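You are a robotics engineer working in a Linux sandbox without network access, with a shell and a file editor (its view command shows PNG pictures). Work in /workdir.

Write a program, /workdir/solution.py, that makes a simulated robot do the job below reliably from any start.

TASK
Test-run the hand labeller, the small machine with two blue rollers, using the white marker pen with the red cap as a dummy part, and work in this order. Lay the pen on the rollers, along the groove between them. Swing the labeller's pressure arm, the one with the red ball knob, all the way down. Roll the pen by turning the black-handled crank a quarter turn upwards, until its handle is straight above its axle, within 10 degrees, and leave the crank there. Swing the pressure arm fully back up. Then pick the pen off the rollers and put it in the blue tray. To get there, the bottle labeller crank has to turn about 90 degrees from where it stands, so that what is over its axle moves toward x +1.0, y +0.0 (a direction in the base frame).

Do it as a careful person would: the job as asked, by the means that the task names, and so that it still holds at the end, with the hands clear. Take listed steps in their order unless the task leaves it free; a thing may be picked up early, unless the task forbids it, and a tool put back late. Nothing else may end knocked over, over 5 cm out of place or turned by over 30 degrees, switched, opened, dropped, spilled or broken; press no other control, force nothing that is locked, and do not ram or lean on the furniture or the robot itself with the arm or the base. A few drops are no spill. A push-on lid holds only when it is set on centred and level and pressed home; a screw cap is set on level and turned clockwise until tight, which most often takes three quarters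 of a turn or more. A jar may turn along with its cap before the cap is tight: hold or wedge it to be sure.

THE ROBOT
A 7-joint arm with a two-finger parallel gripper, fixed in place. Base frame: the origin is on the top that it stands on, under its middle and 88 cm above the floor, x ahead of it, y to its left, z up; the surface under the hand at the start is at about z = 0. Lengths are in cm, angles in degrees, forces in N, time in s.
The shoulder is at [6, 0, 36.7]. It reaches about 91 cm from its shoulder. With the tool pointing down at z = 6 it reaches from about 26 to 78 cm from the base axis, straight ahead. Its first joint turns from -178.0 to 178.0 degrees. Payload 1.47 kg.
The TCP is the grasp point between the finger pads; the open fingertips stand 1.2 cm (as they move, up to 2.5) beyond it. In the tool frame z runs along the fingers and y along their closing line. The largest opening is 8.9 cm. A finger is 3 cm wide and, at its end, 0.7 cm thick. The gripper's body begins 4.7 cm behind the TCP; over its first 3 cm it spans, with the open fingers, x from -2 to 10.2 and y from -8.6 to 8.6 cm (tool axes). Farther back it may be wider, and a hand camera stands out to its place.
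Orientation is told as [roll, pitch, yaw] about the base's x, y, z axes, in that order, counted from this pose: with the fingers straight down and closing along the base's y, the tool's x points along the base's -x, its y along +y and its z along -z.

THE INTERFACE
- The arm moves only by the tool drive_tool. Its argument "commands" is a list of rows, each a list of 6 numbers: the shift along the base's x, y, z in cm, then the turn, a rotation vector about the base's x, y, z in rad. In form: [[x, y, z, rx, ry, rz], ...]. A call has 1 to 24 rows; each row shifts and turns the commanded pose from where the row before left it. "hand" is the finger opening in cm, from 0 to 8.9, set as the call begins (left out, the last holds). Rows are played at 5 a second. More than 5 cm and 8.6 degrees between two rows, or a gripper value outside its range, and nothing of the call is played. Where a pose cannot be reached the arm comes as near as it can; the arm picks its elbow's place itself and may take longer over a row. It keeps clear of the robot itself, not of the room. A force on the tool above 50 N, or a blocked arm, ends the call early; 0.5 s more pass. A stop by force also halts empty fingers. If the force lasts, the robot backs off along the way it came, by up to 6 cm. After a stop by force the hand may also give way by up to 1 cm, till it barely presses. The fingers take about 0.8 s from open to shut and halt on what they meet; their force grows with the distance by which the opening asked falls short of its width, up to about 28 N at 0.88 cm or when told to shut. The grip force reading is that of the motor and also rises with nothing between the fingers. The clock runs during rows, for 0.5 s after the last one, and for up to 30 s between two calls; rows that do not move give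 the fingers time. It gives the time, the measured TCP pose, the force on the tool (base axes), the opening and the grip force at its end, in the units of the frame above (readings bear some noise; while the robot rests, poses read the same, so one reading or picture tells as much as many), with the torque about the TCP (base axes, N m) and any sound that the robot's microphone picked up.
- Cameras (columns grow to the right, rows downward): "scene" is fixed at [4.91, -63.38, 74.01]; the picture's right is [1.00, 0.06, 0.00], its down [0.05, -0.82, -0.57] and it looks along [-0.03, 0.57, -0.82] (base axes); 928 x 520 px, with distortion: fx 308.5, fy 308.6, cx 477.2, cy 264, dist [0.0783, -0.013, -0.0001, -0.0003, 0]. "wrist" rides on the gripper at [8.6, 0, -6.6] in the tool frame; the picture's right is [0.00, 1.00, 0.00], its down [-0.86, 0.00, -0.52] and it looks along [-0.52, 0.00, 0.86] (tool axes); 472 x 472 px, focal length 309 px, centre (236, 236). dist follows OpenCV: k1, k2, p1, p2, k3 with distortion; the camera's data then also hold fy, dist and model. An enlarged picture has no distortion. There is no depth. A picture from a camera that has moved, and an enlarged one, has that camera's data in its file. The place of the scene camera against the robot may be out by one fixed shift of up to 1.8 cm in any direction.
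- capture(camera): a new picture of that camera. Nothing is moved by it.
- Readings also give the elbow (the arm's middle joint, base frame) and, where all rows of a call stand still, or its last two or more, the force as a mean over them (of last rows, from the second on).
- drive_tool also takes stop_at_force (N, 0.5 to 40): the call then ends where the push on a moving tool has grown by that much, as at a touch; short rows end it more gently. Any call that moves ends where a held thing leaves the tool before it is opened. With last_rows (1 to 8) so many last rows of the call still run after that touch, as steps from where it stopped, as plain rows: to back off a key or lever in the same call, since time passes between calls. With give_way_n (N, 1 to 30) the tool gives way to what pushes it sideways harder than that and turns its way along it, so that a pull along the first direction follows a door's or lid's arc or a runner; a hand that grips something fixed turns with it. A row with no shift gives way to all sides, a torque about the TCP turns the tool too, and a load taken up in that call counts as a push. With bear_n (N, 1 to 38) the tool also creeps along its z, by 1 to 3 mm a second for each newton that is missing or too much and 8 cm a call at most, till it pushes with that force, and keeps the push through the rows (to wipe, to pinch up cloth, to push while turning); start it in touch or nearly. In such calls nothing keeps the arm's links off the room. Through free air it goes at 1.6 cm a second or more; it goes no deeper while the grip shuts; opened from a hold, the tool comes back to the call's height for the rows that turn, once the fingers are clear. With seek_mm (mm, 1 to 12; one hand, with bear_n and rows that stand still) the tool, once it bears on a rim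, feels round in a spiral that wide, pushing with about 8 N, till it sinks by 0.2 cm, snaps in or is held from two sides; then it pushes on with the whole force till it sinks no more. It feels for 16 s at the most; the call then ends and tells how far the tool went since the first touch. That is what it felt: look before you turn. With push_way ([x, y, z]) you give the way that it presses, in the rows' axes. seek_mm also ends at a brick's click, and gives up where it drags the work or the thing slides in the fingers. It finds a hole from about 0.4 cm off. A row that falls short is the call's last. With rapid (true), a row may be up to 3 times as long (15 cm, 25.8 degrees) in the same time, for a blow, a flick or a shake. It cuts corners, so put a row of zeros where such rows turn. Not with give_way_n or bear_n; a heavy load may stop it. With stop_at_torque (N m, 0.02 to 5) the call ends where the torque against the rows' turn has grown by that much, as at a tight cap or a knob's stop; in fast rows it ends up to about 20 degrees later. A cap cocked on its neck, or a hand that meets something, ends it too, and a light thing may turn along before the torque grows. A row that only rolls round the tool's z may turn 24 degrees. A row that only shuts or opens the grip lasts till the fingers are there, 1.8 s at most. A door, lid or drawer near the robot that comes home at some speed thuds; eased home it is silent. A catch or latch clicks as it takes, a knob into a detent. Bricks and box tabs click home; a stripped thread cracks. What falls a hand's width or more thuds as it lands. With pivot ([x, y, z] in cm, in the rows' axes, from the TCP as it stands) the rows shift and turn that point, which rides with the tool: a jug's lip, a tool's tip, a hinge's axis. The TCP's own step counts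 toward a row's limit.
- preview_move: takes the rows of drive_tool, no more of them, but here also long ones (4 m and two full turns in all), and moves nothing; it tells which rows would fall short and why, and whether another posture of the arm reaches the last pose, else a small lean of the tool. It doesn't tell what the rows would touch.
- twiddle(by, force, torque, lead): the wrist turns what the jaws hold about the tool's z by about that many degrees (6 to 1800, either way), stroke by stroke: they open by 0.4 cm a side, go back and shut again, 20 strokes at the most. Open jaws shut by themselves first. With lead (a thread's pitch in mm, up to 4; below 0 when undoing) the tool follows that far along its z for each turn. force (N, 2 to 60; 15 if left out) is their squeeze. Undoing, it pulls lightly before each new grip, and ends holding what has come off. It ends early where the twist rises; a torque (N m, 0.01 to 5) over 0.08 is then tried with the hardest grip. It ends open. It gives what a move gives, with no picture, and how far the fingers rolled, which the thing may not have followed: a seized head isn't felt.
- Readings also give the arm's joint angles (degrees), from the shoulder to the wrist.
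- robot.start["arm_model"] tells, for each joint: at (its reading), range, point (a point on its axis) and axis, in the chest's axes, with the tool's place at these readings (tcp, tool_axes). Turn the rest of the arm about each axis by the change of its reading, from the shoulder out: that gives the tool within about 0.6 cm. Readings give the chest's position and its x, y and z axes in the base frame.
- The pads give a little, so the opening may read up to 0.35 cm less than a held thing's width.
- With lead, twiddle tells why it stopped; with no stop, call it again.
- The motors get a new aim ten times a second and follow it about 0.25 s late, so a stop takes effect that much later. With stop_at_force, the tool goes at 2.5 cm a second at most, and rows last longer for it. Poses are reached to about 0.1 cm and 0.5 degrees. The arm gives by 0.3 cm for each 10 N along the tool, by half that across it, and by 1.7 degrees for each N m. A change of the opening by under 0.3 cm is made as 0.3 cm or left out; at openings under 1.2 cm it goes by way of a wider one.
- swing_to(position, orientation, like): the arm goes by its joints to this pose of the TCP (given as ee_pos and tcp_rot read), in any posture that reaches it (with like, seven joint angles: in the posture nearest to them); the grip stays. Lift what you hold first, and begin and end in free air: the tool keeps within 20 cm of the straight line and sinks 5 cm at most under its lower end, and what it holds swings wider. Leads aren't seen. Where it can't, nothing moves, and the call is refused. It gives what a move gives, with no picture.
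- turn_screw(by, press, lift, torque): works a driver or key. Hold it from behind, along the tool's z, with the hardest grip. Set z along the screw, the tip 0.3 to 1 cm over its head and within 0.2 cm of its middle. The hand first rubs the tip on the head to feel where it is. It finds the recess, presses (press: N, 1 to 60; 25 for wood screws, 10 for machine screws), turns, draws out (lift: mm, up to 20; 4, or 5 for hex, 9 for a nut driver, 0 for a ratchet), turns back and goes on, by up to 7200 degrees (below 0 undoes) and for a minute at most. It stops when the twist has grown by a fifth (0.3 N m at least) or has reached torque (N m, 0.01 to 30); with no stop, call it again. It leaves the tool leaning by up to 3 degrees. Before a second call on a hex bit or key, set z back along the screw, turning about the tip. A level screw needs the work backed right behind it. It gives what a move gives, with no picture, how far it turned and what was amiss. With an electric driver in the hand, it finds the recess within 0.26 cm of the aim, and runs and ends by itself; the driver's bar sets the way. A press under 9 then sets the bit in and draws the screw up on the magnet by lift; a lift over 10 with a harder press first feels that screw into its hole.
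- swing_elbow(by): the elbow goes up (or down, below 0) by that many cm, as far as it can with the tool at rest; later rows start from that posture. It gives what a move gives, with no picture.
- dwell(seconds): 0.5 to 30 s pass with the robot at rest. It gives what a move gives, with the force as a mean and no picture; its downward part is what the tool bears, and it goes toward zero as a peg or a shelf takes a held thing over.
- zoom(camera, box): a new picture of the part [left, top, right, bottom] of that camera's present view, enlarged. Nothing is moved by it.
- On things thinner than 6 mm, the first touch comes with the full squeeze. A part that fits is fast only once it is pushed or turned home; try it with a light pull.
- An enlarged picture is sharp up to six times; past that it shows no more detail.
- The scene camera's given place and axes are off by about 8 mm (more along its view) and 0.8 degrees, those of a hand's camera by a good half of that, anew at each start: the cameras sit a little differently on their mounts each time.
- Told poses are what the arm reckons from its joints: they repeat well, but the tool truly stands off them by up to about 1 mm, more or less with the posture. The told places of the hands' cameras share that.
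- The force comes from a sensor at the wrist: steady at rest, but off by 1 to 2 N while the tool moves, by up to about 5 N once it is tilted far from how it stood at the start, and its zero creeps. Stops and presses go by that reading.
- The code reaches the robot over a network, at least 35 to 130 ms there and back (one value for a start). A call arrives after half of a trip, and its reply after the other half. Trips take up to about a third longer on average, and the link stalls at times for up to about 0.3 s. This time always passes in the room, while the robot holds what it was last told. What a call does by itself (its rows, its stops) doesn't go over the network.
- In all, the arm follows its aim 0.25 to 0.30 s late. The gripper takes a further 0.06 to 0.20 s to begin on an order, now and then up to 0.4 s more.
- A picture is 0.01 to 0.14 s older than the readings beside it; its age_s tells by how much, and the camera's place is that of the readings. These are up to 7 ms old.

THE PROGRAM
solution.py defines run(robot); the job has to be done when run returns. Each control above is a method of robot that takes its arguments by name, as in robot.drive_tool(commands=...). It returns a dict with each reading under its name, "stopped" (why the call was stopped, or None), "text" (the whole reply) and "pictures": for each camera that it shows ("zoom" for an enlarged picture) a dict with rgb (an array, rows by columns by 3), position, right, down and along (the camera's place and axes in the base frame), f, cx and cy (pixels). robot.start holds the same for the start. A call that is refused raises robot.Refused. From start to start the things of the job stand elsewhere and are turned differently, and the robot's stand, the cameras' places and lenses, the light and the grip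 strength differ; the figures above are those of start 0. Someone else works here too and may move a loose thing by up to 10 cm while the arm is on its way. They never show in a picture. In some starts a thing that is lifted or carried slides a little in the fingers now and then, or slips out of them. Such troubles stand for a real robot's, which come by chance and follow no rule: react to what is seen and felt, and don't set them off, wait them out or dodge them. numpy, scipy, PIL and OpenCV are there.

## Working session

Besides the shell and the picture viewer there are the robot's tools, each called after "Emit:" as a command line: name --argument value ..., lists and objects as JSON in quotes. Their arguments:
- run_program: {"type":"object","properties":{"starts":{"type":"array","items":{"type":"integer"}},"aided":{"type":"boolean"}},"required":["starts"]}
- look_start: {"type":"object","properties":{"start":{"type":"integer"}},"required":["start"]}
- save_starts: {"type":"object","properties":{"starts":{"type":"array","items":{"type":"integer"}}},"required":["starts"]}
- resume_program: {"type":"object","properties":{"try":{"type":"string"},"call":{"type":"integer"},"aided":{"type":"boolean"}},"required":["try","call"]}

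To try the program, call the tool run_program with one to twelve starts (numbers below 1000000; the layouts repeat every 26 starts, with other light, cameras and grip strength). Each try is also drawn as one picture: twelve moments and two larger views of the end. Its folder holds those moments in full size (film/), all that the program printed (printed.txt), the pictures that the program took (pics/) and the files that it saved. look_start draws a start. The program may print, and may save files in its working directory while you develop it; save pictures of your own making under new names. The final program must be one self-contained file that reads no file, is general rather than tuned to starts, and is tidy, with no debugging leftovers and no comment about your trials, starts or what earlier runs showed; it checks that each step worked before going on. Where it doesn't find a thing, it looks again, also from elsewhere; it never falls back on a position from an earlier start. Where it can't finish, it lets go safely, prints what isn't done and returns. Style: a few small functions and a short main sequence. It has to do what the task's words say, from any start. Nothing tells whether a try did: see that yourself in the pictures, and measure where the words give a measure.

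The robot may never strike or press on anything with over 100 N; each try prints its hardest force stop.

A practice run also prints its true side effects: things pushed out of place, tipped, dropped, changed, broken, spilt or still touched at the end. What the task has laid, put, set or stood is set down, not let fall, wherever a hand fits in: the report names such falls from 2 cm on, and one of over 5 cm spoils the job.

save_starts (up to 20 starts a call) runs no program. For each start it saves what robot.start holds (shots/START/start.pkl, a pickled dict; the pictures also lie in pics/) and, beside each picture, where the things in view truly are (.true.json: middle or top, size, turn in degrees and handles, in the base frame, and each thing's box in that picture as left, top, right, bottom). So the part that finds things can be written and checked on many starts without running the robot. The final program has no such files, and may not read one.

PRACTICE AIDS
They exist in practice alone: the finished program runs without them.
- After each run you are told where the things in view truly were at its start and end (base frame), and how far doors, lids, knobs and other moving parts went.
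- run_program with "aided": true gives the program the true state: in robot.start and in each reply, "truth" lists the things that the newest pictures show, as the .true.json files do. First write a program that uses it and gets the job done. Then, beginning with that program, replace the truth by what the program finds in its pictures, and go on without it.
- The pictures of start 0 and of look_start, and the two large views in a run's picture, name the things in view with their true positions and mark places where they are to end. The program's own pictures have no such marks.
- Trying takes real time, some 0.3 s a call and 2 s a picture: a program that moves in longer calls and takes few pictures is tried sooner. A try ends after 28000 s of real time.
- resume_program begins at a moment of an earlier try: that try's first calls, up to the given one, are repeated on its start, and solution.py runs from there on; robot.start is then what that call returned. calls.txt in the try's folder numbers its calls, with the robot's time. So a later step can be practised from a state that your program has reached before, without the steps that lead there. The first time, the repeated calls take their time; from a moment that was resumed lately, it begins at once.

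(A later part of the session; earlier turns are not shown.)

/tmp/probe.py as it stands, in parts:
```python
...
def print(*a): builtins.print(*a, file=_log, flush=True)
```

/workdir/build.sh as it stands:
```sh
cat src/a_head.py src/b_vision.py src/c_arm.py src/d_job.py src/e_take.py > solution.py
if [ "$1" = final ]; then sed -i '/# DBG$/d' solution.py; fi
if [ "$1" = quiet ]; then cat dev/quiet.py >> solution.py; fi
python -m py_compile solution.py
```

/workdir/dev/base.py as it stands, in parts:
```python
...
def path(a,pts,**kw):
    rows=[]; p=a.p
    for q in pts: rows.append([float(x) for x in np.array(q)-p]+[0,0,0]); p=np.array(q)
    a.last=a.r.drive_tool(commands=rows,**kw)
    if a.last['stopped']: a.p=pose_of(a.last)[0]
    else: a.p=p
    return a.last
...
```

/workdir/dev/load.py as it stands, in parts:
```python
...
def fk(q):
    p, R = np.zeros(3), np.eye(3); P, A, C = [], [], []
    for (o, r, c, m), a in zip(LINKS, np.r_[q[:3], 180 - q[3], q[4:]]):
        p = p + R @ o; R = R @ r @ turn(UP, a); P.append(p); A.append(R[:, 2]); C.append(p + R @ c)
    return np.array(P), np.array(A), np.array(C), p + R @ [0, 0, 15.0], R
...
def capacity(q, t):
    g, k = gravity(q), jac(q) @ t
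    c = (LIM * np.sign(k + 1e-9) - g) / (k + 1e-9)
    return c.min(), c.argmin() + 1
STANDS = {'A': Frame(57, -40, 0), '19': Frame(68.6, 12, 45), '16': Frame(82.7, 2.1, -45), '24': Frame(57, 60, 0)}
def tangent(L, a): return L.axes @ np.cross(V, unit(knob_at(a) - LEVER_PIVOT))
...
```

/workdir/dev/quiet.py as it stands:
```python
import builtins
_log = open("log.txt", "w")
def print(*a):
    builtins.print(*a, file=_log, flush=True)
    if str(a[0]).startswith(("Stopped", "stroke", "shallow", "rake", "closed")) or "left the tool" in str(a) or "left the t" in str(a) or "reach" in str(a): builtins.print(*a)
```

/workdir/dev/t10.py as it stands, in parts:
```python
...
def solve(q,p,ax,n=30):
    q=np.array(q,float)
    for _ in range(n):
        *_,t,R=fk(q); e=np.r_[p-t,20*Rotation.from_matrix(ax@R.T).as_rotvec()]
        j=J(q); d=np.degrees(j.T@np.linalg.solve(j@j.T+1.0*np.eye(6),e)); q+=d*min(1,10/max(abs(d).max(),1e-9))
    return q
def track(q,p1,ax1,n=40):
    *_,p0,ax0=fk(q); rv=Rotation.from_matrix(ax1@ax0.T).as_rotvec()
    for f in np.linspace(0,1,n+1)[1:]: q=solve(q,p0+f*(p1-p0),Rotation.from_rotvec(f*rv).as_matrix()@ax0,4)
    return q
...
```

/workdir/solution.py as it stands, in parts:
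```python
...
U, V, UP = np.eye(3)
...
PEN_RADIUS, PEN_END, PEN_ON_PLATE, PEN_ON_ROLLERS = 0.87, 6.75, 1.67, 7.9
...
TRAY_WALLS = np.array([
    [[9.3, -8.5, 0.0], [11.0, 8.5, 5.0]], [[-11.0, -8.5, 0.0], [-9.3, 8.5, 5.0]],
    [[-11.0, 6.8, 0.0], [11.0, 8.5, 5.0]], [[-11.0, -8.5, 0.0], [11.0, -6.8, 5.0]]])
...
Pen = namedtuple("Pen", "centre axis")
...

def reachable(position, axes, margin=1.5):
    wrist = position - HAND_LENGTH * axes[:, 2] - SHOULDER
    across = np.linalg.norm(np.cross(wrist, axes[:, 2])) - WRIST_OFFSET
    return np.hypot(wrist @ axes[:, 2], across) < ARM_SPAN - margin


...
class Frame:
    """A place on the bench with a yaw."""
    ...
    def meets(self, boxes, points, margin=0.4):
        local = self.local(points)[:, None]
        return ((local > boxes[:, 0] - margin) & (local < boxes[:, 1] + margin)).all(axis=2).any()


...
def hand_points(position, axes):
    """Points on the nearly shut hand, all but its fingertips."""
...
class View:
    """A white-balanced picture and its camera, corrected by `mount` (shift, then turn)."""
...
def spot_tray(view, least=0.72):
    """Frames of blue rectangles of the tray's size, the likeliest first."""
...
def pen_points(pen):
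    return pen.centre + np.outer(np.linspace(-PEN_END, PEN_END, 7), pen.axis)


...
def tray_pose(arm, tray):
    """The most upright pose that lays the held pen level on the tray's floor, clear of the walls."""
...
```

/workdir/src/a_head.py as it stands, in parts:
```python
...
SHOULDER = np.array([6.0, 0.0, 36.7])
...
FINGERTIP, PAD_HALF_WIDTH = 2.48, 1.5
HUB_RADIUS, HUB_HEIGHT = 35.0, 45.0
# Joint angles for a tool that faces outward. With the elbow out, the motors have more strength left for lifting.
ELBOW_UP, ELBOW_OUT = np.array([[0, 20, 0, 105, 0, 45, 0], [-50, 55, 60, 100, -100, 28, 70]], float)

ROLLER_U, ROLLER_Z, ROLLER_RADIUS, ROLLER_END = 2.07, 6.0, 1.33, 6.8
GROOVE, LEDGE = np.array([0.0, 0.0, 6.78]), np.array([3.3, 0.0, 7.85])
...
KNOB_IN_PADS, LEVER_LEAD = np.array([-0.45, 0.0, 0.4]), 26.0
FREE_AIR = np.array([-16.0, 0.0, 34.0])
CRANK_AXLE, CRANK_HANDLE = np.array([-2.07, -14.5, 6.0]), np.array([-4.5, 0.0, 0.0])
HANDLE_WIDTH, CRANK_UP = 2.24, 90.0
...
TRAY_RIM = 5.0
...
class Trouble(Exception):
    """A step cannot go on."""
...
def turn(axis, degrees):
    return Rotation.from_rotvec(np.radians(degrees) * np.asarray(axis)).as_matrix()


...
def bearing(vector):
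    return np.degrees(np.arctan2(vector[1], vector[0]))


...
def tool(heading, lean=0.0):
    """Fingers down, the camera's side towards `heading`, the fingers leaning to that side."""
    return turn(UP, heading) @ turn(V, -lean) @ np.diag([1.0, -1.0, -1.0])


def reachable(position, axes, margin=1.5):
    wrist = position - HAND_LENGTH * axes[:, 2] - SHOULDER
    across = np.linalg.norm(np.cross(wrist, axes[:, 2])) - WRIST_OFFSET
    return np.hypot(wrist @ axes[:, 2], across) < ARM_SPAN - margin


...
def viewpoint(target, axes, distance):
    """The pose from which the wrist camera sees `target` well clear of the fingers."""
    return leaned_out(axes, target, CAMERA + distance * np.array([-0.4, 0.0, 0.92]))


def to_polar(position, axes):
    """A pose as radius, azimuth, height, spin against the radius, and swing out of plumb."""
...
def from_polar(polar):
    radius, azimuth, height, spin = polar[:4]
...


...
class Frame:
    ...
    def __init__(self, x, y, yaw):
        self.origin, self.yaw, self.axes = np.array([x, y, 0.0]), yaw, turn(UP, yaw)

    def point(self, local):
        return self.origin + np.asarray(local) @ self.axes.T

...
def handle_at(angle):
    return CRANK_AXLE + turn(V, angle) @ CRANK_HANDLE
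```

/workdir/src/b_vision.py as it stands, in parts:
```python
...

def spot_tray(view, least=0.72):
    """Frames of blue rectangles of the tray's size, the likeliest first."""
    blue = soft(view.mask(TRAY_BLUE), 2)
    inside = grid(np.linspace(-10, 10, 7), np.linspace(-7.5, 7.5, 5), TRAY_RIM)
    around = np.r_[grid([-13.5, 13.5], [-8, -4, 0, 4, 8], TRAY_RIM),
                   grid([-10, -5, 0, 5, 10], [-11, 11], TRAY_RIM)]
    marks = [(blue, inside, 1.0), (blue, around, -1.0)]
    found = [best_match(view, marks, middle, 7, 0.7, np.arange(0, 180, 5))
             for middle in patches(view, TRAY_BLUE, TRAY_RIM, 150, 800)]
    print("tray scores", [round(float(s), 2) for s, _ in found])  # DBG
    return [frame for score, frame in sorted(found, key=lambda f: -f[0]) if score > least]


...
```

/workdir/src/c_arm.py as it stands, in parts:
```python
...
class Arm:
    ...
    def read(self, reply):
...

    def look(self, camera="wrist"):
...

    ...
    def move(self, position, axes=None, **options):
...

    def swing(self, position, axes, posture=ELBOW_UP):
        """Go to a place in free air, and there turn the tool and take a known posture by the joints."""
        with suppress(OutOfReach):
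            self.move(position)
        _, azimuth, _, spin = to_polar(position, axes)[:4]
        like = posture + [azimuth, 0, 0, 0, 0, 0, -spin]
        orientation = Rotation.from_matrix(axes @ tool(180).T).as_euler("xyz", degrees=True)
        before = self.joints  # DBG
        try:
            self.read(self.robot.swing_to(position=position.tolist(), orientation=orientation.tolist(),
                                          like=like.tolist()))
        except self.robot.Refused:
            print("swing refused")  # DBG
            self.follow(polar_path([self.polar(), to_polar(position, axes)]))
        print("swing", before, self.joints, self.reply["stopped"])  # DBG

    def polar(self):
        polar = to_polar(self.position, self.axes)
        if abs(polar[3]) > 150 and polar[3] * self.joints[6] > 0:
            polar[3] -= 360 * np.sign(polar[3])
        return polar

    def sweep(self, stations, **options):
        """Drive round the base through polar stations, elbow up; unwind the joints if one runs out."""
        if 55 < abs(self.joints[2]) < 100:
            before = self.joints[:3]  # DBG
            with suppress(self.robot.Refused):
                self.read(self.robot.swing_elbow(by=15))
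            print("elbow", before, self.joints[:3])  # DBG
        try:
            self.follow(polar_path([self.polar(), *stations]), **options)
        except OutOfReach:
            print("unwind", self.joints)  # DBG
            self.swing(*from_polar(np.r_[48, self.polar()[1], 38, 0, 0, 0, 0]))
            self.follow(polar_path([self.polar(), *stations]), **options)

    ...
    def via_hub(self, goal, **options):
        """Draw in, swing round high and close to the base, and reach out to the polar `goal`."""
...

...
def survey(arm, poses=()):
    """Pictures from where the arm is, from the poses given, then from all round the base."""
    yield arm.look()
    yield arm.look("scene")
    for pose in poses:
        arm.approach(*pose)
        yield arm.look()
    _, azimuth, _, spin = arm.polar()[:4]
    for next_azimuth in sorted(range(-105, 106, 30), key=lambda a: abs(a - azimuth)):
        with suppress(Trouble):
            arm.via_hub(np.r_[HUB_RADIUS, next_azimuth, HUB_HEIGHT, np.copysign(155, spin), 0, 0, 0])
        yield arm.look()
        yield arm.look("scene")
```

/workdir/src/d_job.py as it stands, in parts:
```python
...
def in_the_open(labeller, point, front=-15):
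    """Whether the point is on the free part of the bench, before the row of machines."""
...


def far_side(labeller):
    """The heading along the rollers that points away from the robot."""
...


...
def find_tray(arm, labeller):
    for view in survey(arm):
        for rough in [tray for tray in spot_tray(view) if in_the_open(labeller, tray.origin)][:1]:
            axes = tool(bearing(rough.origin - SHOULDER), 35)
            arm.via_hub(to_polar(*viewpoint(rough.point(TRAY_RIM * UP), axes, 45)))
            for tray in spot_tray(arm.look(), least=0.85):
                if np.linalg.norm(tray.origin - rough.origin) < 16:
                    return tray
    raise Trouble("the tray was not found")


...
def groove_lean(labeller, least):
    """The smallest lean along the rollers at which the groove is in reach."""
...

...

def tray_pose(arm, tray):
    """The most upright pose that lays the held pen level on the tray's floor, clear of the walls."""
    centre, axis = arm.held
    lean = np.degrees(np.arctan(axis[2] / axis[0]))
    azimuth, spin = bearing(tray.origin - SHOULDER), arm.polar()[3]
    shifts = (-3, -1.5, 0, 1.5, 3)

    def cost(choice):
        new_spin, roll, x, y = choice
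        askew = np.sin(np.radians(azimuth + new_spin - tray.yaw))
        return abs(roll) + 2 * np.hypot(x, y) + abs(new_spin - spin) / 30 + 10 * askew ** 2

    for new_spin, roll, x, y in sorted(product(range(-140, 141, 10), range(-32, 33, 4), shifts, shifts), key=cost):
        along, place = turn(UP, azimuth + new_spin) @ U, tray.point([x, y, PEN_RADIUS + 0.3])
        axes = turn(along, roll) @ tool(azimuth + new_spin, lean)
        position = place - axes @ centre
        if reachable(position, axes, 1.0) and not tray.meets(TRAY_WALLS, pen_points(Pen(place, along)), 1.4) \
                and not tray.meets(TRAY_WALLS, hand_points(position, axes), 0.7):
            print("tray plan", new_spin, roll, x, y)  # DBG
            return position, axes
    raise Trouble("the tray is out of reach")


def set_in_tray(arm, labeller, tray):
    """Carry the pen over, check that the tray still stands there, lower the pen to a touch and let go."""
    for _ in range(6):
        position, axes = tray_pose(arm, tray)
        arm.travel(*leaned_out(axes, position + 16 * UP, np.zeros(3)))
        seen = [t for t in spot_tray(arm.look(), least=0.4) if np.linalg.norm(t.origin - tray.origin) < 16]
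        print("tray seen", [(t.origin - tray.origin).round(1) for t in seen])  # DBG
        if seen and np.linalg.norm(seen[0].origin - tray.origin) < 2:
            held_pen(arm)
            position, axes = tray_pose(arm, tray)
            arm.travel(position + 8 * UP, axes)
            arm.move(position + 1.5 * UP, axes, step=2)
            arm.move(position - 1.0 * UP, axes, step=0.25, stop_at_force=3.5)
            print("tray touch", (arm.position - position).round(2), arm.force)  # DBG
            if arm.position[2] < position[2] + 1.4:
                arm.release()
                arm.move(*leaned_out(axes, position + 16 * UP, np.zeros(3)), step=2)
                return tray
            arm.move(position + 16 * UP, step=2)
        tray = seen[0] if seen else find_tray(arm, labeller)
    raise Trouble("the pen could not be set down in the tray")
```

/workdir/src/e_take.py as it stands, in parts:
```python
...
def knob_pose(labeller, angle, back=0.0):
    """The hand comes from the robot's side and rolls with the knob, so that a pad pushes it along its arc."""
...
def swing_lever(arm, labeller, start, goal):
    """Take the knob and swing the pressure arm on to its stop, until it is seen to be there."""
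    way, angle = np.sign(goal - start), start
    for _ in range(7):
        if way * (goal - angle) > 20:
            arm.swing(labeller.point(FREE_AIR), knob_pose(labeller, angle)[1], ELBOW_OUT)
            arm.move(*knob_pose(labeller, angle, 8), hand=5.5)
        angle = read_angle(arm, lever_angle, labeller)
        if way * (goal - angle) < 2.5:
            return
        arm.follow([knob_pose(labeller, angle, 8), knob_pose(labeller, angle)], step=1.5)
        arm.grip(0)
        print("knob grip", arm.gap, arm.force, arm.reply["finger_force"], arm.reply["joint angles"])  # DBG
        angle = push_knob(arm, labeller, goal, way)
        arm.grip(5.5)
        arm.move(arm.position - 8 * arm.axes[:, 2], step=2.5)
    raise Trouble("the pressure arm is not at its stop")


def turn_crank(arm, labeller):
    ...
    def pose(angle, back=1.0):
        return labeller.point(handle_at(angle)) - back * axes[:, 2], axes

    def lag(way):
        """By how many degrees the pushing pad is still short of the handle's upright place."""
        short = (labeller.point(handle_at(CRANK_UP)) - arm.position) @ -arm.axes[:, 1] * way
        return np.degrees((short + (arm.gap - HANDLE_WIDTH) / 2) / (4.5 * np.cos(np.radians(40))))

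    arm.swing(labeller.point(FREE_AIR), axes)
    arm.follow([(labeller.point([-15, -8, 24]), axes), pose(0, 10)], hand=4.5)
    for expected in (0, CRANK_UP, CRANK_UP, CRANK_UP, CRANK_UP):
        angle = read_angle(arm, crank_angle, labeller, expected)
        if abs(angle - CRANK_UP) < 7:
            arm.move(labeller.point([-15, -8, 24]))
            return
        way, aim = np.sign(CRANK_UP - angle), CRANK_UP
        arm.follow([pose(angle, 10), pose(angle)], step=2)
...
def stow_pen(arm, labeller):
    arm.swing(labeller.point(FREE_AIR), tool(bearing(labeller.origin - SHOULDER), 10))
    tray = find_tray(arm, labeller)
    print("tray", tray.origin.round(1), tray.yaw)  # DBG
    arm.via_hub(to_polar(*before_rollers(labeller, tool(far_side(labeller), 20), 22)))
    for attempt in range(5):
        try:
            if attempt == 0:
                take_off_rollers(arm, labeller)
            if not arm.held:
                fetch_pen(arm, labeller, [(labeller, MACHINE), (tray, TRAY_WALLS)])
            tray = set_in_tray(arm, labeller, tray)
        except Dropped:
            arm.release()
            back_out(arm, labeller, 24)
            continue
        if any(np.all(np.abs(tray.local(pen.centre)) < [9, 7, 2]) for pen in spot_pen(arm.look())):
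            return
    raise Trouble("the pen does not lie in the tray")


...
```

```bash
cd /workdir && cat > dev/t11.py <<'E'
import sys; sys.path.insert(0,'dev'); sys.path.insert(0,'.')
from t10 import *
def nearest(like,p,ax):
    def res(q):
        *_,t,R=fk(q); return np.r_[100*(t-p),2000*Rotation.from_matrix(R@ax.T).as_rotvec(),q-like]
    q=solve(like,p,ax,60); return least_squares(res,q).x
def dev(q0,q1):
    F=[fk(q0+f*(q1-q0)) for f in np.linspace(0,1,21)]
    t=np.array([f[3] for f in F]); return '%4.0f %4.0f' % (np.linalg.norm(t-t[0],axis=1).max(), t[0,2]-t[:,2].min())
if __name__=='__main__':
  L=STANDS['A']; print(nearest(np.array([-98.8,55,60,100,-100,28,77.2]),L.point(FREE_AIR),knob_pose(L,0)[1]).round())
  UPP=np.array([0,5,0,108,0,30,0.])
  for r,z,OUT in ((62,47,[-72,25,88,105,-52,42,32]),(64,48,[-65,27,82,100,-55,40,35])):
    for name,L in STANDS.items():
        az=bearing(L.origin-SHOULDER); p=from_polar(np.r_[r,az,z,0,0,0,0])[0]
        def like(post,ax): return np.array(post)+[az,0,0,0,0,0,-to_polar(p,ax)[3]]
        g=tool(far_side(L),groove_lean(L,10)); q=nearest(like(UPP,g),p,g); print(name,'start',q.round())
        crank=turn(L.axes[:,1],-40)@tool(L.yaw-90)
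        for what,ax,post in (('down',knob_pose(L,0)[1],OUT),('crank',crank,UPP),('up',knob_pose(L,85)[1],OUT),('stow',tool(az,20),UPP)):
            n=nearest(like(post,ax),p,ax); s='  %5s %s dev %s %s'%(what,n.round(),dev(q,n),reachable(p,ax)); q=n
            if post is OUT:
                a=0 if what=='down' else 85
                k=track(track(q,*knob_pose(L,a,8)),*knob_pose(L,a)); s+=' -> %s'%k.round(); caps=[]
                for b in np.linspace(a,85-a,6): k=track(k,*knob_pose(L,b),8); caps.append(round(capacity(k,tangent(L,b))[0]))
                s+=' %s %s'%(caps,k[2].round()); q=track(k,p,knob_pose(L,85-a)[1])
            if what=='crank':
                k=track(track(q,L.point([-15,-8,24]),ax),L.point(handle_at(0)),ax); s+=' -> %s'%k.round()
            print(s)
E
python dev/t11.py
```

```text
[-140.   55.  104.  130.  -81.   51.   58.]
A start [-33.  27.  -3.  58.  -7.  88.  54.]
   down [-113.   26.   90.  101.  -47.   50.   47.] dev    8    7 True -> [-69.  52.  52.  85. -76.  40.  68.] [82, 50, 41, 39, 41, 41] 44.0
  crank [-47.   7.   1.  99.  36.  51.  27.] dev    7    7 True -> [-58.  59.   2.  79.  64.  35. -20.]
     up [-113.   26.   90.  101.  -47.   50.  104.] dev   10    9 True -> [-91.  42.  52. 114. -93.  24. 140.] [40, 36, 34, 37, 48, 85] 57.0
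   stow [-38.  12.   0.  85.  -0.  63.   0.] dev    9    9 True
19 start [16. 28. -3. 57. -7. 89. 58.]
   down [-62.  25.  89. 101. -48.  51.  52.] dev    8    6 True -> [-21.  51.  53.  86. -77.  42.  73.] [92, 55, 44, 42, 38, 40] 46.0
  crank [  4.   5.   0. 101.  35.  47.  31.] dev    7    7 True -> [ -9.  55.   1.  87.  71.  32. -24.]
     up [-62.  25.  89. 101. -48.  51. 109.] dev    9    9 True -> [-43.  40.  53. 116. -95.  27. 147.] [43, 39, 38, 41, 53, 94] 57.0
   stow [11. 12. -0. 85.  0. 63. -0.] dev    9    9 True
16 start [ -7.  17.   3.  78.  16.  71. -52.]
   down [-84.  27.  96. 111. -55.  34.  27.] dev   10    9 True -> [-29.  73.  54.  53. -71.  31.  14.] [64, 42, 33, 29, 29, 29] 44.0
  crank [ 14.  10.  -2.  93. -38.  58. 162.] dev    9    9 True -> [ 14.  47. -16. 104. -80.  19. 216.]
     up [-84.  27.  96. 111. -55.  34. -30.] dev   10   10 True -> [ -33.   58.   47.   87. -102.   24.    4.] [30, 30, 30, 33, 42, 63] 56.0
   stow [ 2. 12.  0. 85. -0. 63.  0.] dev   10   10 True
24 start [ 41.  12.   3.  86.  22.  63. -54.]
   down [-42.  20.  96. 117. -69.  20.  46.] dev   10    7 True -> [ 19.  77.  54.  51. -90.  22.  30.] [62, 41, 32, 29, 28, 26] 40.0
  crank [ 63.  11.  -3.  91. -39.  61. 164.] dev    2    1 True -> [ 63.  49. -15. 100. -70.  22. 210.]
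     up [-42.  20.  96. 117. -69.  20. -11.] dev    8    7 True -> [  14.   64.   51.   84. -128.   29.   24.] [29, 33, 32, 36, 43, 59] 65.0
   stow [50. 12. -0. 85.  0. 63. -0.] dev   14   13 True
2 start [65. 29. -3. 56. -7. 90. 61.]
   down [-12.  24.  87. 100. -48.  52.  56.] dev    8    6 True -> [ 33.  56.  51.  76. -77.  46.  72.] [110, 60, 46, 42, 37, 38] 46.0
  crank [ 53.   4.   0. 102.  33.  45.  35.] dev    6    6 True -> [ 40.  57.   2.  84.  70.  29. -20.]
     up [-12.  24.  87. 100. -48.  52. 113.] dev    9    9 True -> [ 10.  43.  52. 111. -93.  30. 147.] [42, 38, 38, 42, 58, 114] 55.0
   stow [59. 12. -0. 85.  0. 63. -0.] dev    8    8 True
A start [-33.  36.  -4.  43.  -6.  94.  53.]
   down [-105.   28.   84.   95.  -48.   53.   47.] dev    9    6 True -> [-69.  52.  53.  85. -76.  40.  68.] [82, 50, 40, 38, 41, 41] 45.0
  crank [-49.  11.   4.  92.  35.  52.  29.] dev    7    7 True -> [-60.  59.   5.  80.  61.  34. -19.]
     up [-105.   28.   84.   95.  -48.   53.  104.] dev    9    8 True -> [-91.  42.  52. 114. -93.  24. 140.] [40, 35, 34, 37, 48, 85] 57.0
   stow [-38.  17.  -0.  77.   0.  66.  -0.] dev    9    9 True
19 start [16. 37. -4. 41. -6. 96. 57.]
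   down [-54.  27.  83.  95. -49.  54.  51.] dev    9    6 True -> [-21.  51.  53.  86. -77.  42.  73.] [92, 55, 44, 42, 38, 40] 46.0
  crank [ 1.  9.  3. 94. 33. 49. 33.] dev    7    6 True -> [-11.  55.   4.  87.  68.  30. -23.]
     up [-54.  27.  83.  95. -49.  54. 108.] dev    8    8 True -> [-43.  40.  53. 116. -95.  27. 147.] [43, 39, 38, 41, 53, 94] 57.0
   stow [11. 17.  0. 77. -0. 66.  0.] dev    8    8 True
16 start [ -8.  22.   5.  69.  15.  74. -51.]
   down [-76.  28.  90. 106. -54.  36.  26.] dev   10    8 True -> [-29.  73.  54.  53. -71.  31.  14.] [64, 42, 33, 29, 29, 29] 44.0
  crank [ 16.  14.  -5.  87. -36.  60. 159.] dev    9    9 True -> [ 17.  48. -20. 104. -77.  17. 215.]
     up [-76.  28.  90. 106. -54.  36. -31.] dev   10    9 True -> [ -33.   58.   47.   87. -102.   24.    4.] [30, 30, 30, 33, 42, 63] 56.0
   stow [ 2. 17. -0. 77.  0. 66. -0.] dev   10    9 True
24 start [ 39.  17.   5.  79.  20.  66. -52.]
   down [-33.  19.  87. 112. -65.  20.  42.] dev   10    6 True -> [ 20.  76.  52.  51. -88.  21.  30.] [63, 41, 32, 28, 27, 25] 38.0
  crank [ 65.  15.  -6.  85. -37.  63. 162.] dev    3    2 True -> [ 66.  50. -19. 100. -68.  20. 209.]
     up [-33.  19.  87. 112. -65.  20. -15.] dev    7    6 True -> [  15.   63.   49.   84. -127.   27.   25.] [29, 32, 31, 35, 43, 59] 63.0
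   stow [50. 17.  0. 77. -0. 66.  0.] dev   13   11 True
2 start [65. 38. -4. 39. -6. 97. 60.]
   down [ -4.  26.  81.  94. -50.  55.  55.] dev    9    6 True -> [ 32.  56.  52.  76. -77.  46.  72.] [110, 60, 46, 42, 38, 38] 46.0
  crank [51.  8.  2. 96. 31. 46. 37.] dev    6    6 True -> [ 38.  57.   5.  84.  68.  28. -19.]
     up [ -4.  26.  81.  94. -50.  55. 112.] dev    8    8 True -> [ 10.  43.  52. 111. -93.  30. 147.] [42, 38, 38, 42, 58, 114] 55.0
   stow [59. 17.  0. 77. -0. 66.  0.] dev    8    8 True
```

```bash
cd /workdir && sh build.sh && cat dev/data.py | head -30; grep -h "in hand" runs/073_start*/log.txt; python - <<'E'
import sys,json; sys.path.insert(0,'.')
from solution import *
from PIL import Image
def load(f):
    j=json.load(open(f.replace('.png','.json'))); j['rgb']=np.array(Image.open(f).convert('RGB')); return j
import glob
for f in sorted(glob.glob('runs/074_start21/pics/1*png')):
    j=load(f); print(f,np.round(j['position'],1),[(t.origin.round(1),t.yaw) for t in spot_tray(View(j),0.3)])
for f in sorted(glob.glob('runs/074_start14/pics/1[12]*png')):
    j=load(f); print(f,np.round(j['position'],1),[(t.origin.round(1),t.yaw) for t in spot_tray(View(j),0.2)])
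E
```

```text
import json,pickle,numpy as np
def load(s):
    d=pickle.load(open(f'/workdir/shots/{s}/start.pkl','rb')); th={}
    for c in('scene','wrist'):
        for t in json.load(open(f'/workdir/shots/{s}/pics/000_{c}.true.json'))['things']: th.setdefault(t['name'],t)
    return d,th
def frame(th):
    r=th['bottle labeller rollers']; a=np.radians(r['yaw']+90)
    return np.array([r['top'][0],r['top'][1],0.]),np.array([[np.cos(a),-np.sin(a),0],[np.sin(a),np.cos(a),0],[0,0,1]])
in hand [-0.4   0.05  2.08] [-0.983 -0.01  -0.185]
in hand [0.1  0.05 2.47] [-1.    -0.009  0.004]
in hand [-0.36  0.    1.92] [-0.986 -0.002 -0.166]
in hand [-0.13  0.01  2.15] [-1.     0.    -0.015]
in hand [-0.28  0.03  1.85] [-0.985 -0.002 -0.171]
in hand [-0.14 -0.02  2.27] [-0.995  0.003 -0.099]
in hand [-0.39  0.05  2.27] [-0.985 -0.011 -0.174]
in hand [0.07 0.06 2.14] [-1.    -0.006  0.01 ]
in hand [-0.18  0.11  2.12] [0.943 0.002 0.333]
in hand [-0.9   0.12  2.11] [0.929 0.005 0.37 ]
in hand [-0.4   0.1   2.08] [-0.985  0.002 -0.173]
in hand [-0.38  0.02  2.42] [-0.994  0.002 -0.106]
tray scores []
runs/074_start21/pics/100_wrist.png [ 66.1 -40.9  41.2] []
tray scores []
runs/074_start21/pics/104_wrist.png [ 46.8 -44.7  42. ] []
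tray scores [1.0, 0.67]
runs/074_start21/pics/105_scene.png [ 38.8 -64.2  73.9] [(array([ 10.6, -78.5,   0. ]), np.int64(160)), (array([68.8,  5.9,  0. ]), np.int64(175))]
tray scores [1.0]
runs/074_start21/pics/107_wrist.png [ 10.  -69.5  49.2] [(array([ 10.5, -79. ,   0. ]), np.int64(160))]
tray scores []
runs/074_start21/pics/113_wrist.png [ 55.7 -48.6  18.1] []
tray scores []
runs/074_start21/pics/119_wrist.png [ 55.7 -48.7  18.2] []
tray scores []
runs/074_start14/pics/112_wrist.png [ 66.9 -41.7  40.5] []
tray scores []
runs/074_start14/pics/115_wrist.png [ 46.7 -44.6  42. ] []
tray scores [0.51, 0.68, 0.47]
runs/074_start14/pics/116_scene.png [  5.6 -63.4  74.1] [(array([ 57.5, -15.2,   0. ]), np.int64(170)), (array([ 26.4, -70.8,   0. ]), np.int64(160)), (array([78.1,  4.1,  0. ]), np.int64(65))]
tray scores [0.54]
runs/074_start14/pics/119_wrist.png [ 27.8 -16.6  51.6] [(array([56.6, -9.7,  0. ]), np.int64(0))]
tray scores [0.51, 0.42]
runs/074_start14/pics/120_scene.png [  5.6 -63.4  74.1] [(array([ 26.4, -70.8,   0. ]), np.int64(160)), (array([ 61.1, -12.1,   0. ]), np.int64(20))]
tray scores [0.63]
runs/074_start14/pics/122_wrist.png [ 16.6 -25.4  51.6] [(array([ 26.6, -70.3,   0. ]), np.int64(80))]
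tray scores [0.51, 0.43]
runs/074_start14/pics/123_scene.png [  5.6 -63.4  74.1] [(array([ 26.4, -70.8,   0. ]), np.int64(160)), (array([ 61. , -12.3,   0. ]), np.int64(15))]
tray scores [0.58]
runs/074_start14/pics/125_wrist.png [33.3 -3.4 51.6] [(array([ 58.8, -11.8,   0. ]), np.int64(10))]
tray scores [0.51, 0.43]
runs/074_start14/pics/126_scene.png [  5.6 -63.4  74.1] [(array([ 26.4, -70.8,   0. ]), np.int64(160)), (array([ 61.1, -12.2,   0. ]), np.int64(15))]
tray scores []
runs/074_start14/pics/128_wrist.png [  2.6 -27.3  51.6] []
tray scores [0.51, 0.43]
runs/074_start14/pics/129_scene.png [  5.6 -63.4  74.1] [(array([ 26.4, -70.8,   0. ]), np.int64(160)), (array([ 61.1, -12.2,   0. ]), np.int64(20))]
```

```bash
cd /workdir && sh build.sh final && cat > dev/t12.py <<'E'
import sys,time; sys.path.insert(0,'.')
from solution import *
import solution
class A:
    def __init__(s,held): s.held=held
    def polar(s): return np.r_[50,-40,20,-50,0,0,0]
for held in (Pen(np.array([0.,0,2.2]),np.array([-1.,0,0])),Pen(np.array([-.3,0,1.9]),np.array([-.985,0,-.17])),Pen(np.array([-.9,0,2.1]),np.array([.93,0,.37]))):
    print(held)
    for r in (76,79,81,83,85,88,91):
        out=[]
        for yaw in range(0,180,15):
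            t=time.time()
            try: p,ax=tray_pose(A(held),Frame(6,-r,yaw)); out.append('%3.0f'%np.degrees(np.arccos(-ax[2,2])))
            except Trouble: out.append('  -')
        print(r,*out,round(time.time()-t,1))
E
python dev/t12.py; python - <<'E'
import sys; sys.path.insert(0,'/workdir/dev')
from data import *
import glob,json
for f in sorted(glob.glob('/workdir/shots/*/pics/*true.json')):
    for t in json.load(open(f))['things']:
        if t['name']=='catch tray' and 'scene' in f: print(f.split('/')[3],round(np.hypot(t['centre'][0]-6,t['centre'][1]),1),end='; '); T=t
print(T)
E
```

```text
Pen(centre=array([0. , 0. , 2.2]), axis=array([-1.,  0.,  0.]))
76  12  12  12   8  12  12   8  12  12   8  12  12 0.1
79   -   -  20  16  20  16   -  16  20  16  20   - 0.8
81   -   -   -   -   -   -   -   -   -   -   -   - 0.7
83   -   -   -   -   -   -   -   -   -   -   -   - 0.7
85   -   -   -   -   -   -   -   -   -   -   -   - 0.7
88   -   -   -   -   -   -   -   -   -   -   -   - 0.7
91   -   -   -   -   -   -   -   -   -   -   -   - 0.7
Pen(centre=array([-0.3,  0. ,  1.9]), axis=array([-0.985,  0.   , -0.17 ]))
76  15  11  10  10  10  10  10  10  10  10  10  11 0.1
79   -   -  19  19  19  19  19  19  19  19  19   - 0.8
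81   -   -   -   -   -   -   -   -   -   -   -   - 0.7
83   -   -   -   -   -   -   -   -   -   -   -   - 0.7
85   -   -   -   -   -   -   -   -   -   -   -   - 0.7
88   -   -   -   -   -   -   -   -   -   -   -   - 0.7
91   -   -   -   -   -   -   -   -   -   -   -   - 0.7
Pen(centre=array([-0.9,  0. ,  2.1]), axis=array([0.93, 0.  , 0.37]))
76  22  22  22  22  22  22  22  22  22  22  22  22 0.0
79  25  22  22  22  22  22  22  22  22  22  22  22 0.1
81   -   -   -   -  22  25  25  22  22   -   -   - 0.9
83   -   -   -   -   -   -   -   -   -   -   -   - 0.7
85   -   -   -   -   -   -   -   -   -   -   -   - 0.7
88   -   -   -   -   -   -   -   -   -   -   -   - 0.7
91   -   -   -   -   -   -   -   -   -   -   -   - 0.7
0 68.1; 1 78.7; 10 71.8; 11 71.1; 12 77.6; 13 60.4; 14 75.2; 15 76.6; 16 25.8; 17 59.8; 18 73.5; 19 62.5; 2 79.1; 21 79.2; 22 75.8; 23 74.2; 24 34.7; 25 68.2; 3 76.1; 4 65.9; 5 74.9; 6 66.0; 7 65.4; 8 30.6; 9 72.6; {'name': 'catch tray', 'centre': [8.0, -72.6, 2.5], 'size': [22.0, 17.0, 5.0], 'yaw': 135.0, 'tilt': 0, 'foot_top_z': [0.0, 5.0], 'box': [210, 381, 360, 536]}
```

```bash
cd /workdir && cat > dev/t12.py <<'E'
import sys,time; sys.path.insert(0,'.')
from solution import *
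from multiprocessing import Pool
def plan(held,tray,tips,margin,wall):
    centre, axis = held
    lean = np.degrees(np.arctan(axis[2] / axis[0]))
    azimuth=bearing(tray.origin-SHOULDER); shifts=(-4.5,-3,-1.5,0,1.5,3,4.5)
    for tip in tips:
      for new_spin, roll in product(range(-140,141,10),sorted(range(-40,41,4),key=abs)):
        along=turn(UP,azimuth+new_spin)@U
        axes=turn(along,roll)@tool(azimuth+new_spin,lean+tip)
        h=PEN_RADIUS+.3+PEN_END*abs((axes@axis)[2])
        if not reachable(from_polar(np.r_[np.hypot(*(tray.origin-SHOULDER)[:2])-6,azimuth,h,0,0,0,0])[0]-axes@centre,axes,margin): continue
        for x,y in product(shifts,shifts):
            place=tray.point([x,y,h]); position=place-axes@centre
            if reachable(position,axes,margin) and not tray.meets(TRAY_WALLS,pen_points(Pen(place*[1,1,0]+UP,along)),wall) and not tray.meets(TRAY_WALLS,hand_points(position,axes),.7):
                return '%3d/%3d/%4d'%(tip,roll,new_spin)
    return '      -     '
def row(a):
    held,r,margin,wall=a
    return '%d '%r+' '.join(plan(held,Frame(6,-r,yaw),(0,8,16,24,32,40),margin,wall) for yaw in range(0,91,15))
if __name__=='__main__':
  with Pool(8) as P:
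    for margin,wall in ((1,1.4),(.5,1.0)):
      for held in (Pen(np.array([0.,0,2.2]),np.array([-1.,0,0])),Pen(np.array([-.9,0,2.1]),np.array([.93,0,.37]))):
        print(margin,held); print('\n'.join(P.map(row,[(held,r,margin,wall) for r in (79,80,81,82,83,85,87,89)])))
E
time python dev/t12.py
```

```text
1 Pen(centre=array([0. , 0. , 2.2]), axis=array([-1.,  0.,  0.]))
79   8/ 40/ -90   8/ 24/ -80   0/ 20/-110   0/ 16/ -90   0/ 20/ -80   0/ 16/ -60   8/ 12/ -50
80  16/ 28/ -80  16/ 20/ -90   8/ 24/-100   0/ 24/ -80   0/ 20/ -80   8/ 16/ -60   8/ 12/ -50
81  16/ 28/ -70  16/ 28/ -70   8/-20/  70   8/ 24/ -90   8/ 24/ -80   8/ 16/ -60   8/ 16/ -50
82  24/ 24/ -70  24/ 24/ -80  16/ 28/ -80  16/ 32/ -90   8/ 24/ -70   8/ 24/ -60  16/ 16/ -50
83  24/ 24/ -50  24/ 16/ -50  24/ 32/ -80  16/ 28/ -70  16/ 28/ -80  16/ 20/ -60  16/ 16/ -50
85  40/ 24/ -60  32/ 20/ -50  32/ 16/ -40  32/ 20/ -50  24/ 28/ -60  24/ 24/ -50  24/ 28/ -40
87       -       40/ 24/ -40  40/ 20/ -40  40/ 12/ -30  40/ 20/ -50  32/-20/  30  40/ 20/ -50
89       -            -            -            -            -            -            -     
1 Pen(centre=array([-0.9,  0. ,  2.1]), axis=array([0.93, 0.  , 0.37]))
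79   0/ 12/ -40   0/  4/ -40   0/ 32/ -80   0/ 20/ -80   0/ 20/ -80   0/ 12/ -60   0/  4/ -50
80   8/  8/ -40   0/ 12/ -30   0/  4/ -30   0/ 20/ -80   0/ 28/ -80   0/ 20/ -60   0/ 12/ -50
81  16/ 12/ -50   8/  4/ -30   8/  8/ -40   8/ 16/ -70   0/ 32/ -80   0/ 12/ -50   0/ 20/ -50
82  16/  8/ -40  16/ 20/ -50   8/  8/ -20   8/  0/ -20   0/ 20/ -60   0/ 20/ -50   0/ 20/ -30
83  24/ 16/ -50  16/  4/ -40   8/  8/ -10   8/ -4/ -10   8/ 20/ -60   8/ 16/ -50   8/ 16/ -50
85  32/ 16/ -40  24/ 12/ -30  16/  8/ -10  16/  4/ -20  16/ 20/ -50  16/ 20/ -50  16/ 20/ -40
87       -            -       32/  8/ -30  24/  4/ -10  24/ -8/ -10  24/-20/  20  32/ 16/ -30
89       -            -            -            -            -            -            -     
0.5 Pen(centre=array([0. , 0. , 2.2]), axis=array([-1.,  0.,  0.]))
79   0/ 36/-100   0/ 36/ -80   0/ 20/-110   0/ 20/-100   0/ 12/ -80   0/ 12/ -70   0/ 20/-140
80   8/ 40/ -80   8/ 24/ -80   0/ 20/-100   0/ 20/-100   0/ 20/ -80   0/ 20/ -70   8/ 12/ -50
81  16/ 28/ -80  16/ 32/ -90   8/ 28/ -90   8/ 28/-100   0/ 20/ -70   8/ 16/ -70   8/ 16/ -50
82  24/ 24/ -70  16/ 28/ -60   8/-24/  70   8/ 24/ -80   8/ 24/ -80   8/ 24/ -70   8/ 24/ -50
83  24/ 24/ -60  24/ 16/ -60  16/ 28/ -80  16/ 24/ -80  16/ 28/ -80  16/ 20/ -70  16/ 16/ -50
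85  32/ 24/ -40  32/ 20/ -50  32/ 12/ -50  24/ 28/ -70  24/ 24/ -60  24/ 20/ -60  24/ 16/ -50
87       -       40/ 20/ -40  40/ 24/ -60  32/ 20/ -50  32/ 28/ -50  32/ 28/ -50  32/ 16/ -40
89       -            -            -            -       40/ 24/ -30  40/-24/  30       -     
0.5 Pen(centre=array([-0.9,  0. ,  2.1]), axis=array([0.93, 0.  , 0.37]))
79   0/  8/ -40   0/ 36/ -80   0/ 24/ -80   0/ 32/-100   0/ 20/ -80   0/ 12/ -70   0/  0/ -50
80   0/ 12/ -40   0/  4/ -40   0/ 32/ -80   0/ 20/ -80   0/ 28/ -80   0/ 20/ -70   0/  4/ -50
81   8/  8/ -40   8/  8/ -40   0/  8/ -20   0/ 20/ -60   0/ 32/ -80   0/ 28/ -70   0/ 12/ -50
82  16/ 12/ -50   8/  8/ -30   8/  8/ -30   8/ 16/ -60   0/ 20/ -60   0/ 32/ -70   0/ 32/ -50
83  16/ 12/ -40   8/ 12/ -20   8/  4/ -20   8/ 20/ -60   8/ 16/ -60   0/ 20/ -50   8/  8/ -50
85  32/ 12/ -40  24/  8/ -40  16/  8/ -20  16/  4/ -30  16/ 16/ -50  16/ 20/ -50  16/ 12/ -50
87       -       32/ 16/ -20  24/ 16/ -20  24/  4/ -20  24/  4/ -30  24/ 20/ -40  24/ 12/ -40
89       -            -            -       40/  4/ -30  32/  0/ -10  40/  0/ -20       -     
real	1m25.868s
user	2m42.494s
sys	0m0.230s
```

```bash
cd /workdir && python - <<'E'
from dev.sub import sub
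import re
sub('src/a_head.py',
('''HUB_RADIUS, HUB_HEIGHT = 35.0, 45.0
# Joint angles for a tool that faces outward. With the elbow out, the motors have more strength left for lifting.
ELBOW_UP, ELBOW_OUT = np.array([[0, 20, 0, 105, 0, 45, 0], [-50, 55, 60, 100, -100, 28, 70]], float)
''','''HUB_RADIUS, HUB_HEIGHT = 35.0, 45.0
SWING_RADIUS, SWING_HEIGHT = 62.0, 47.0
# Joint angles for a tool that faces outward. With the elbow out, the motors have more strength left for lifting.
ELBOW_UP, ELBOW_OUT = np.array([[0, 5, 0, 108, 0, 30, 0], [-72, 25, 88, 105, -52, 42, 32]], float)
'''),
('''FREE_AIR = np.array([-16.0, 0.0, 34.0])
''',''))
s=open('src/c_arm.py').read()
a=s.index('    def swing(self'); b=s.index('    def polar(self')
s=s[:a]+'''    def swing(self, azimuth, axes, posture=ELBOW_UP):
        """Rise clear of the machines, and there turn the tool and take a known posture in small swings."""
        position = from_polar(np.r_[SWING_RADIUS, azimuth, SWING_HEIGHT, 0, 0, 0, 0])[0]
        with suppress(OutOfReach):
            self.move(position)
        goal = to_polar(position, axes)
        like = posture + [azimuth, 0, 0, 0, 0, 0, -goal[3]]
        print("swing from", self.joints, self.position)  # DBG
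        for polar, joints in zip(np.linspace(self.polar(), goal, 4)[1:], np.linspace(self.joints, like, 4)[1:]):
            position, axes = from_polar(polar)
            angles = Rotation.from_matrix(axes @ tool(180).T).as_euler("xyz", degrees=True)
            with suppress(self.robot.Refused):
                reply = self.robot.swing_to(position=position.tolist(), orientation=angles.tolist(),
                                            like=joints.tolist())
                self.read(reply)
                print("  swing", reply["time"], self.joints, reply["stopped"])  # DBG
                if reply["stopped"]:
                    raise Trouble(reply["stopped"])

'''+s[b:]
s=s.replace('''            self.swing(*from_polar(np.r_[48, self.polar()[1], 38, 0, 0, 0, 0]))
''','''            self.swing(self.polar()[1], tool(self.polar()[1], 20))
''')
s=s.replace('''    for next_azimuth in sorted(range(-105, 106, 30), key=lambda a: abs(a - azimuth)):
        with suppress(Trouble):
            arm.via_hub(np.r_[HUB_RADIUS, next_azimuth, HUB_HEIGHT, np.copysign(155, spin), 0, 0, 0])
''','''    ring = sorted(range(-105, 106, 30), key=lambda a: abs(a - azimuth))
    for (spin, lean), azimuth in product([(np.copysign(155, spin), 0), (0, 40)], ring):
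        position = from_polar(np.r_[HUB_RADIUS + lean / 4, azimuth, HUB_HEIGHT, 0, 0, 0, 0])[0]
        with suppress(Trouble):
            arm.via_hub(to_polar(position, tool(azimuth + spin, lean)))
''')
open('src/c_arm.py','w').write(s)
sub('src/e_take.py',
('arm.swing(labeller.point(FREE_AIR), knob_pose(labeller, angle)[1], ELBOW_OUT)','arm.swing(labeller.azimuth, knob_pose(labeller, angle)[1], ELBOW_OUT)'),
('arm.swing(labeller.point(FREE_AIR), axes)','arm.swing(labeller.azimuth, axes)'),
('arm.swing(labeller.point(FREE_AIR), tool(bearing(labeller.origin - SHOULDER), 10))','arm.swing(labeller.azimuth, tool(labeller.azimuth, 20))'))
sub('src/a_head.py',('''        self.origin, self.yaw, self.axes = np.array([x, y, 0.0]), yaw, turn(UP, yaw)
''','''        self.origin, self.yaw, self.axes = np.array([x, y, 0.0]), yaw, turn(UP, yaw)
        self.azimuth = bearing(self.origin - SHOULDER)
'''))
s=open('src/d_job.py').read()
a=s.index('def tray_pose('); b=s.index('def set_in_tray(')
s=s[:a]+'''def tray_pose(arm, tray):
    """The most upright pose that lays the held pen on the tray's floor, clear of the walls.

    The pen is level if reach allows, else its near end comes down first.
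    """
    centre, axis = arm.held
    lean, spin = np.degrees(np.arctan(axis[2] / axis[0])), arm.polar()[3]
    shifts = (-3, -1.5, 0, 1.5, 3)

    def cost(choice):
        new_spin, roll, x, y = choice
        askew = np.sin(np.radians(tray.azimuth + new_spin - tray.yaw))
        return abs(roll) + 2 * np.hypot(x, y) + abs(new_spin - spin) / 30 + 10 * askew ** 2

    choices = sorted(product(range(-140, 141, 10), range(-32, 33, 4), shifts, shifts), key=cost)
    for slope, (new_spin, roll, x, y) in product(range(0, 41, 8), choices):
        heading = tray.azimuth + new_spin
        axes = turn(turn(UP, heading) @ U, roll) @ tool(heading, lean + slope)
        pen = Pen(tray.point([x, y, PEN_RADIUS + 0.3 + PEN_END * abs(axes[2] @ axis)]), axes @ axis)
        position = pen.centre - axes @ centre
        if reachable(position, axes, 1.0) and not tray.meets(TRAY_WALLS, pen_points(pen), 1.4) \\
                and not tray.meets(TRAY_WALLS, hand_points(position, axes), 0.7):
            print("tray plan", slope, new_spin, roll, x, y)  # DBG
            return position, axes
    raise Trouble("the tray is out of reach")


'''+s[b:]
s=s.replace('''        for rough in [tray for tray in spot_tray(view) if in_the_open(labeller, tray.origin)][:1]:
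            axes = tool(bearing(rough.origin - SHOULDER), 35)
            arm.via_hub(to_polar(*viewpoint(rough.point(TRAY_RIM * UP), axes, 45)))
''','''        for rough in [tray for tray in spot_tray(view) if in_the_open(labeller, tray.origin)][:1]:
            arm.via_hub(to_polar(*viewpoint(rough.point(TRAY_RIM * UP), tool(rough.azimuth, 35), 45)))
''').replace('spot_tray(arm.look(), least=0.4)','spot_tray(arm.look())')
open('src/d_job.py','w').write(s)
sub('src/b_vision.py',('''def spot_tray(view, least=0.72):
    """Frames of blue rectangles of the tray's size, the likeliest first."""''','''def spot_tray(view, least=0.4):
    """Frames of blue rectangles of the tray's size of which at least that share shows, the likeliest first."""'''))
E
sh build.sh final; grep -n FREE_AIR solution.py
cat > dev/t13.py <<'E'
import sys,json,glob,re; sys.path.insert(0,'.'); sys.path.insert(0,'dev')
from solution import *
from PIL import Image
from multiprocessing import Pool
import data
def load(f):
    j=json.load(open(f.replace('.png','.json'))); j['rgb']=np.array(Image.open(f).convert('RGB')); return j
def one(f):
    s=int(re.search(r'start(\d+)',f)[1])%26
    L={2:Frame(40,57,90),8:Frame(82.7,2.1,-45),16:Frame(82.7,2.1,-45),24:Frame(57,60,0),19:Frame(68.6,12,45)}.get(s,Frame(57,-40,0))
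    th=data.load(s)[1]; T=np.array(th['catch tray']['centre'][:2] if 'catch tray' in th else [-1.2,-75])
    c=[t for t in spot_tray(View(load(f))) if in_the_open(L,t.origin)]
    return f,[(t.origin[:2].round(),round(np.linalg.norm(t.origin[:2]-T),1)) for t in c]
if __name__=='__main__':
    fs=[f for r in ('058','061','063','073','074') for f in glob.glob(f'runs/{r}_*/pics/*.png') if 'scene' in f or '/00' in f]
    with Pool(2) as P: R=P.map(one,fs)
    print(len(R),sum(bool(c) for _,c in R))
    for f,c in R:
        if any(d>6 for _,d in c): print(f,c)
E
time python dev/t13.py
```

```text
231 111
runs/061_start34/pics/000_wrist.png [(array([39., 12.]), np.float64(7.8))]
runs/073_start12/pics/000_scene.png [(array([  4., -82.]), np.float64(6.8))]
runs/074_start18/pics/001_wrist.png [(array([ 16., -62.]), np.float64(11.6))]
runs/074_start18/pics/000_wrist.png [(array([ 16., -62.]), np.float64(11.5))]
real	0m31.773s
user	0m56.095s
sys	0m2.381s
```

```bash
cd /workdir && sh build.sh quiet
```

```text
(no output)
```

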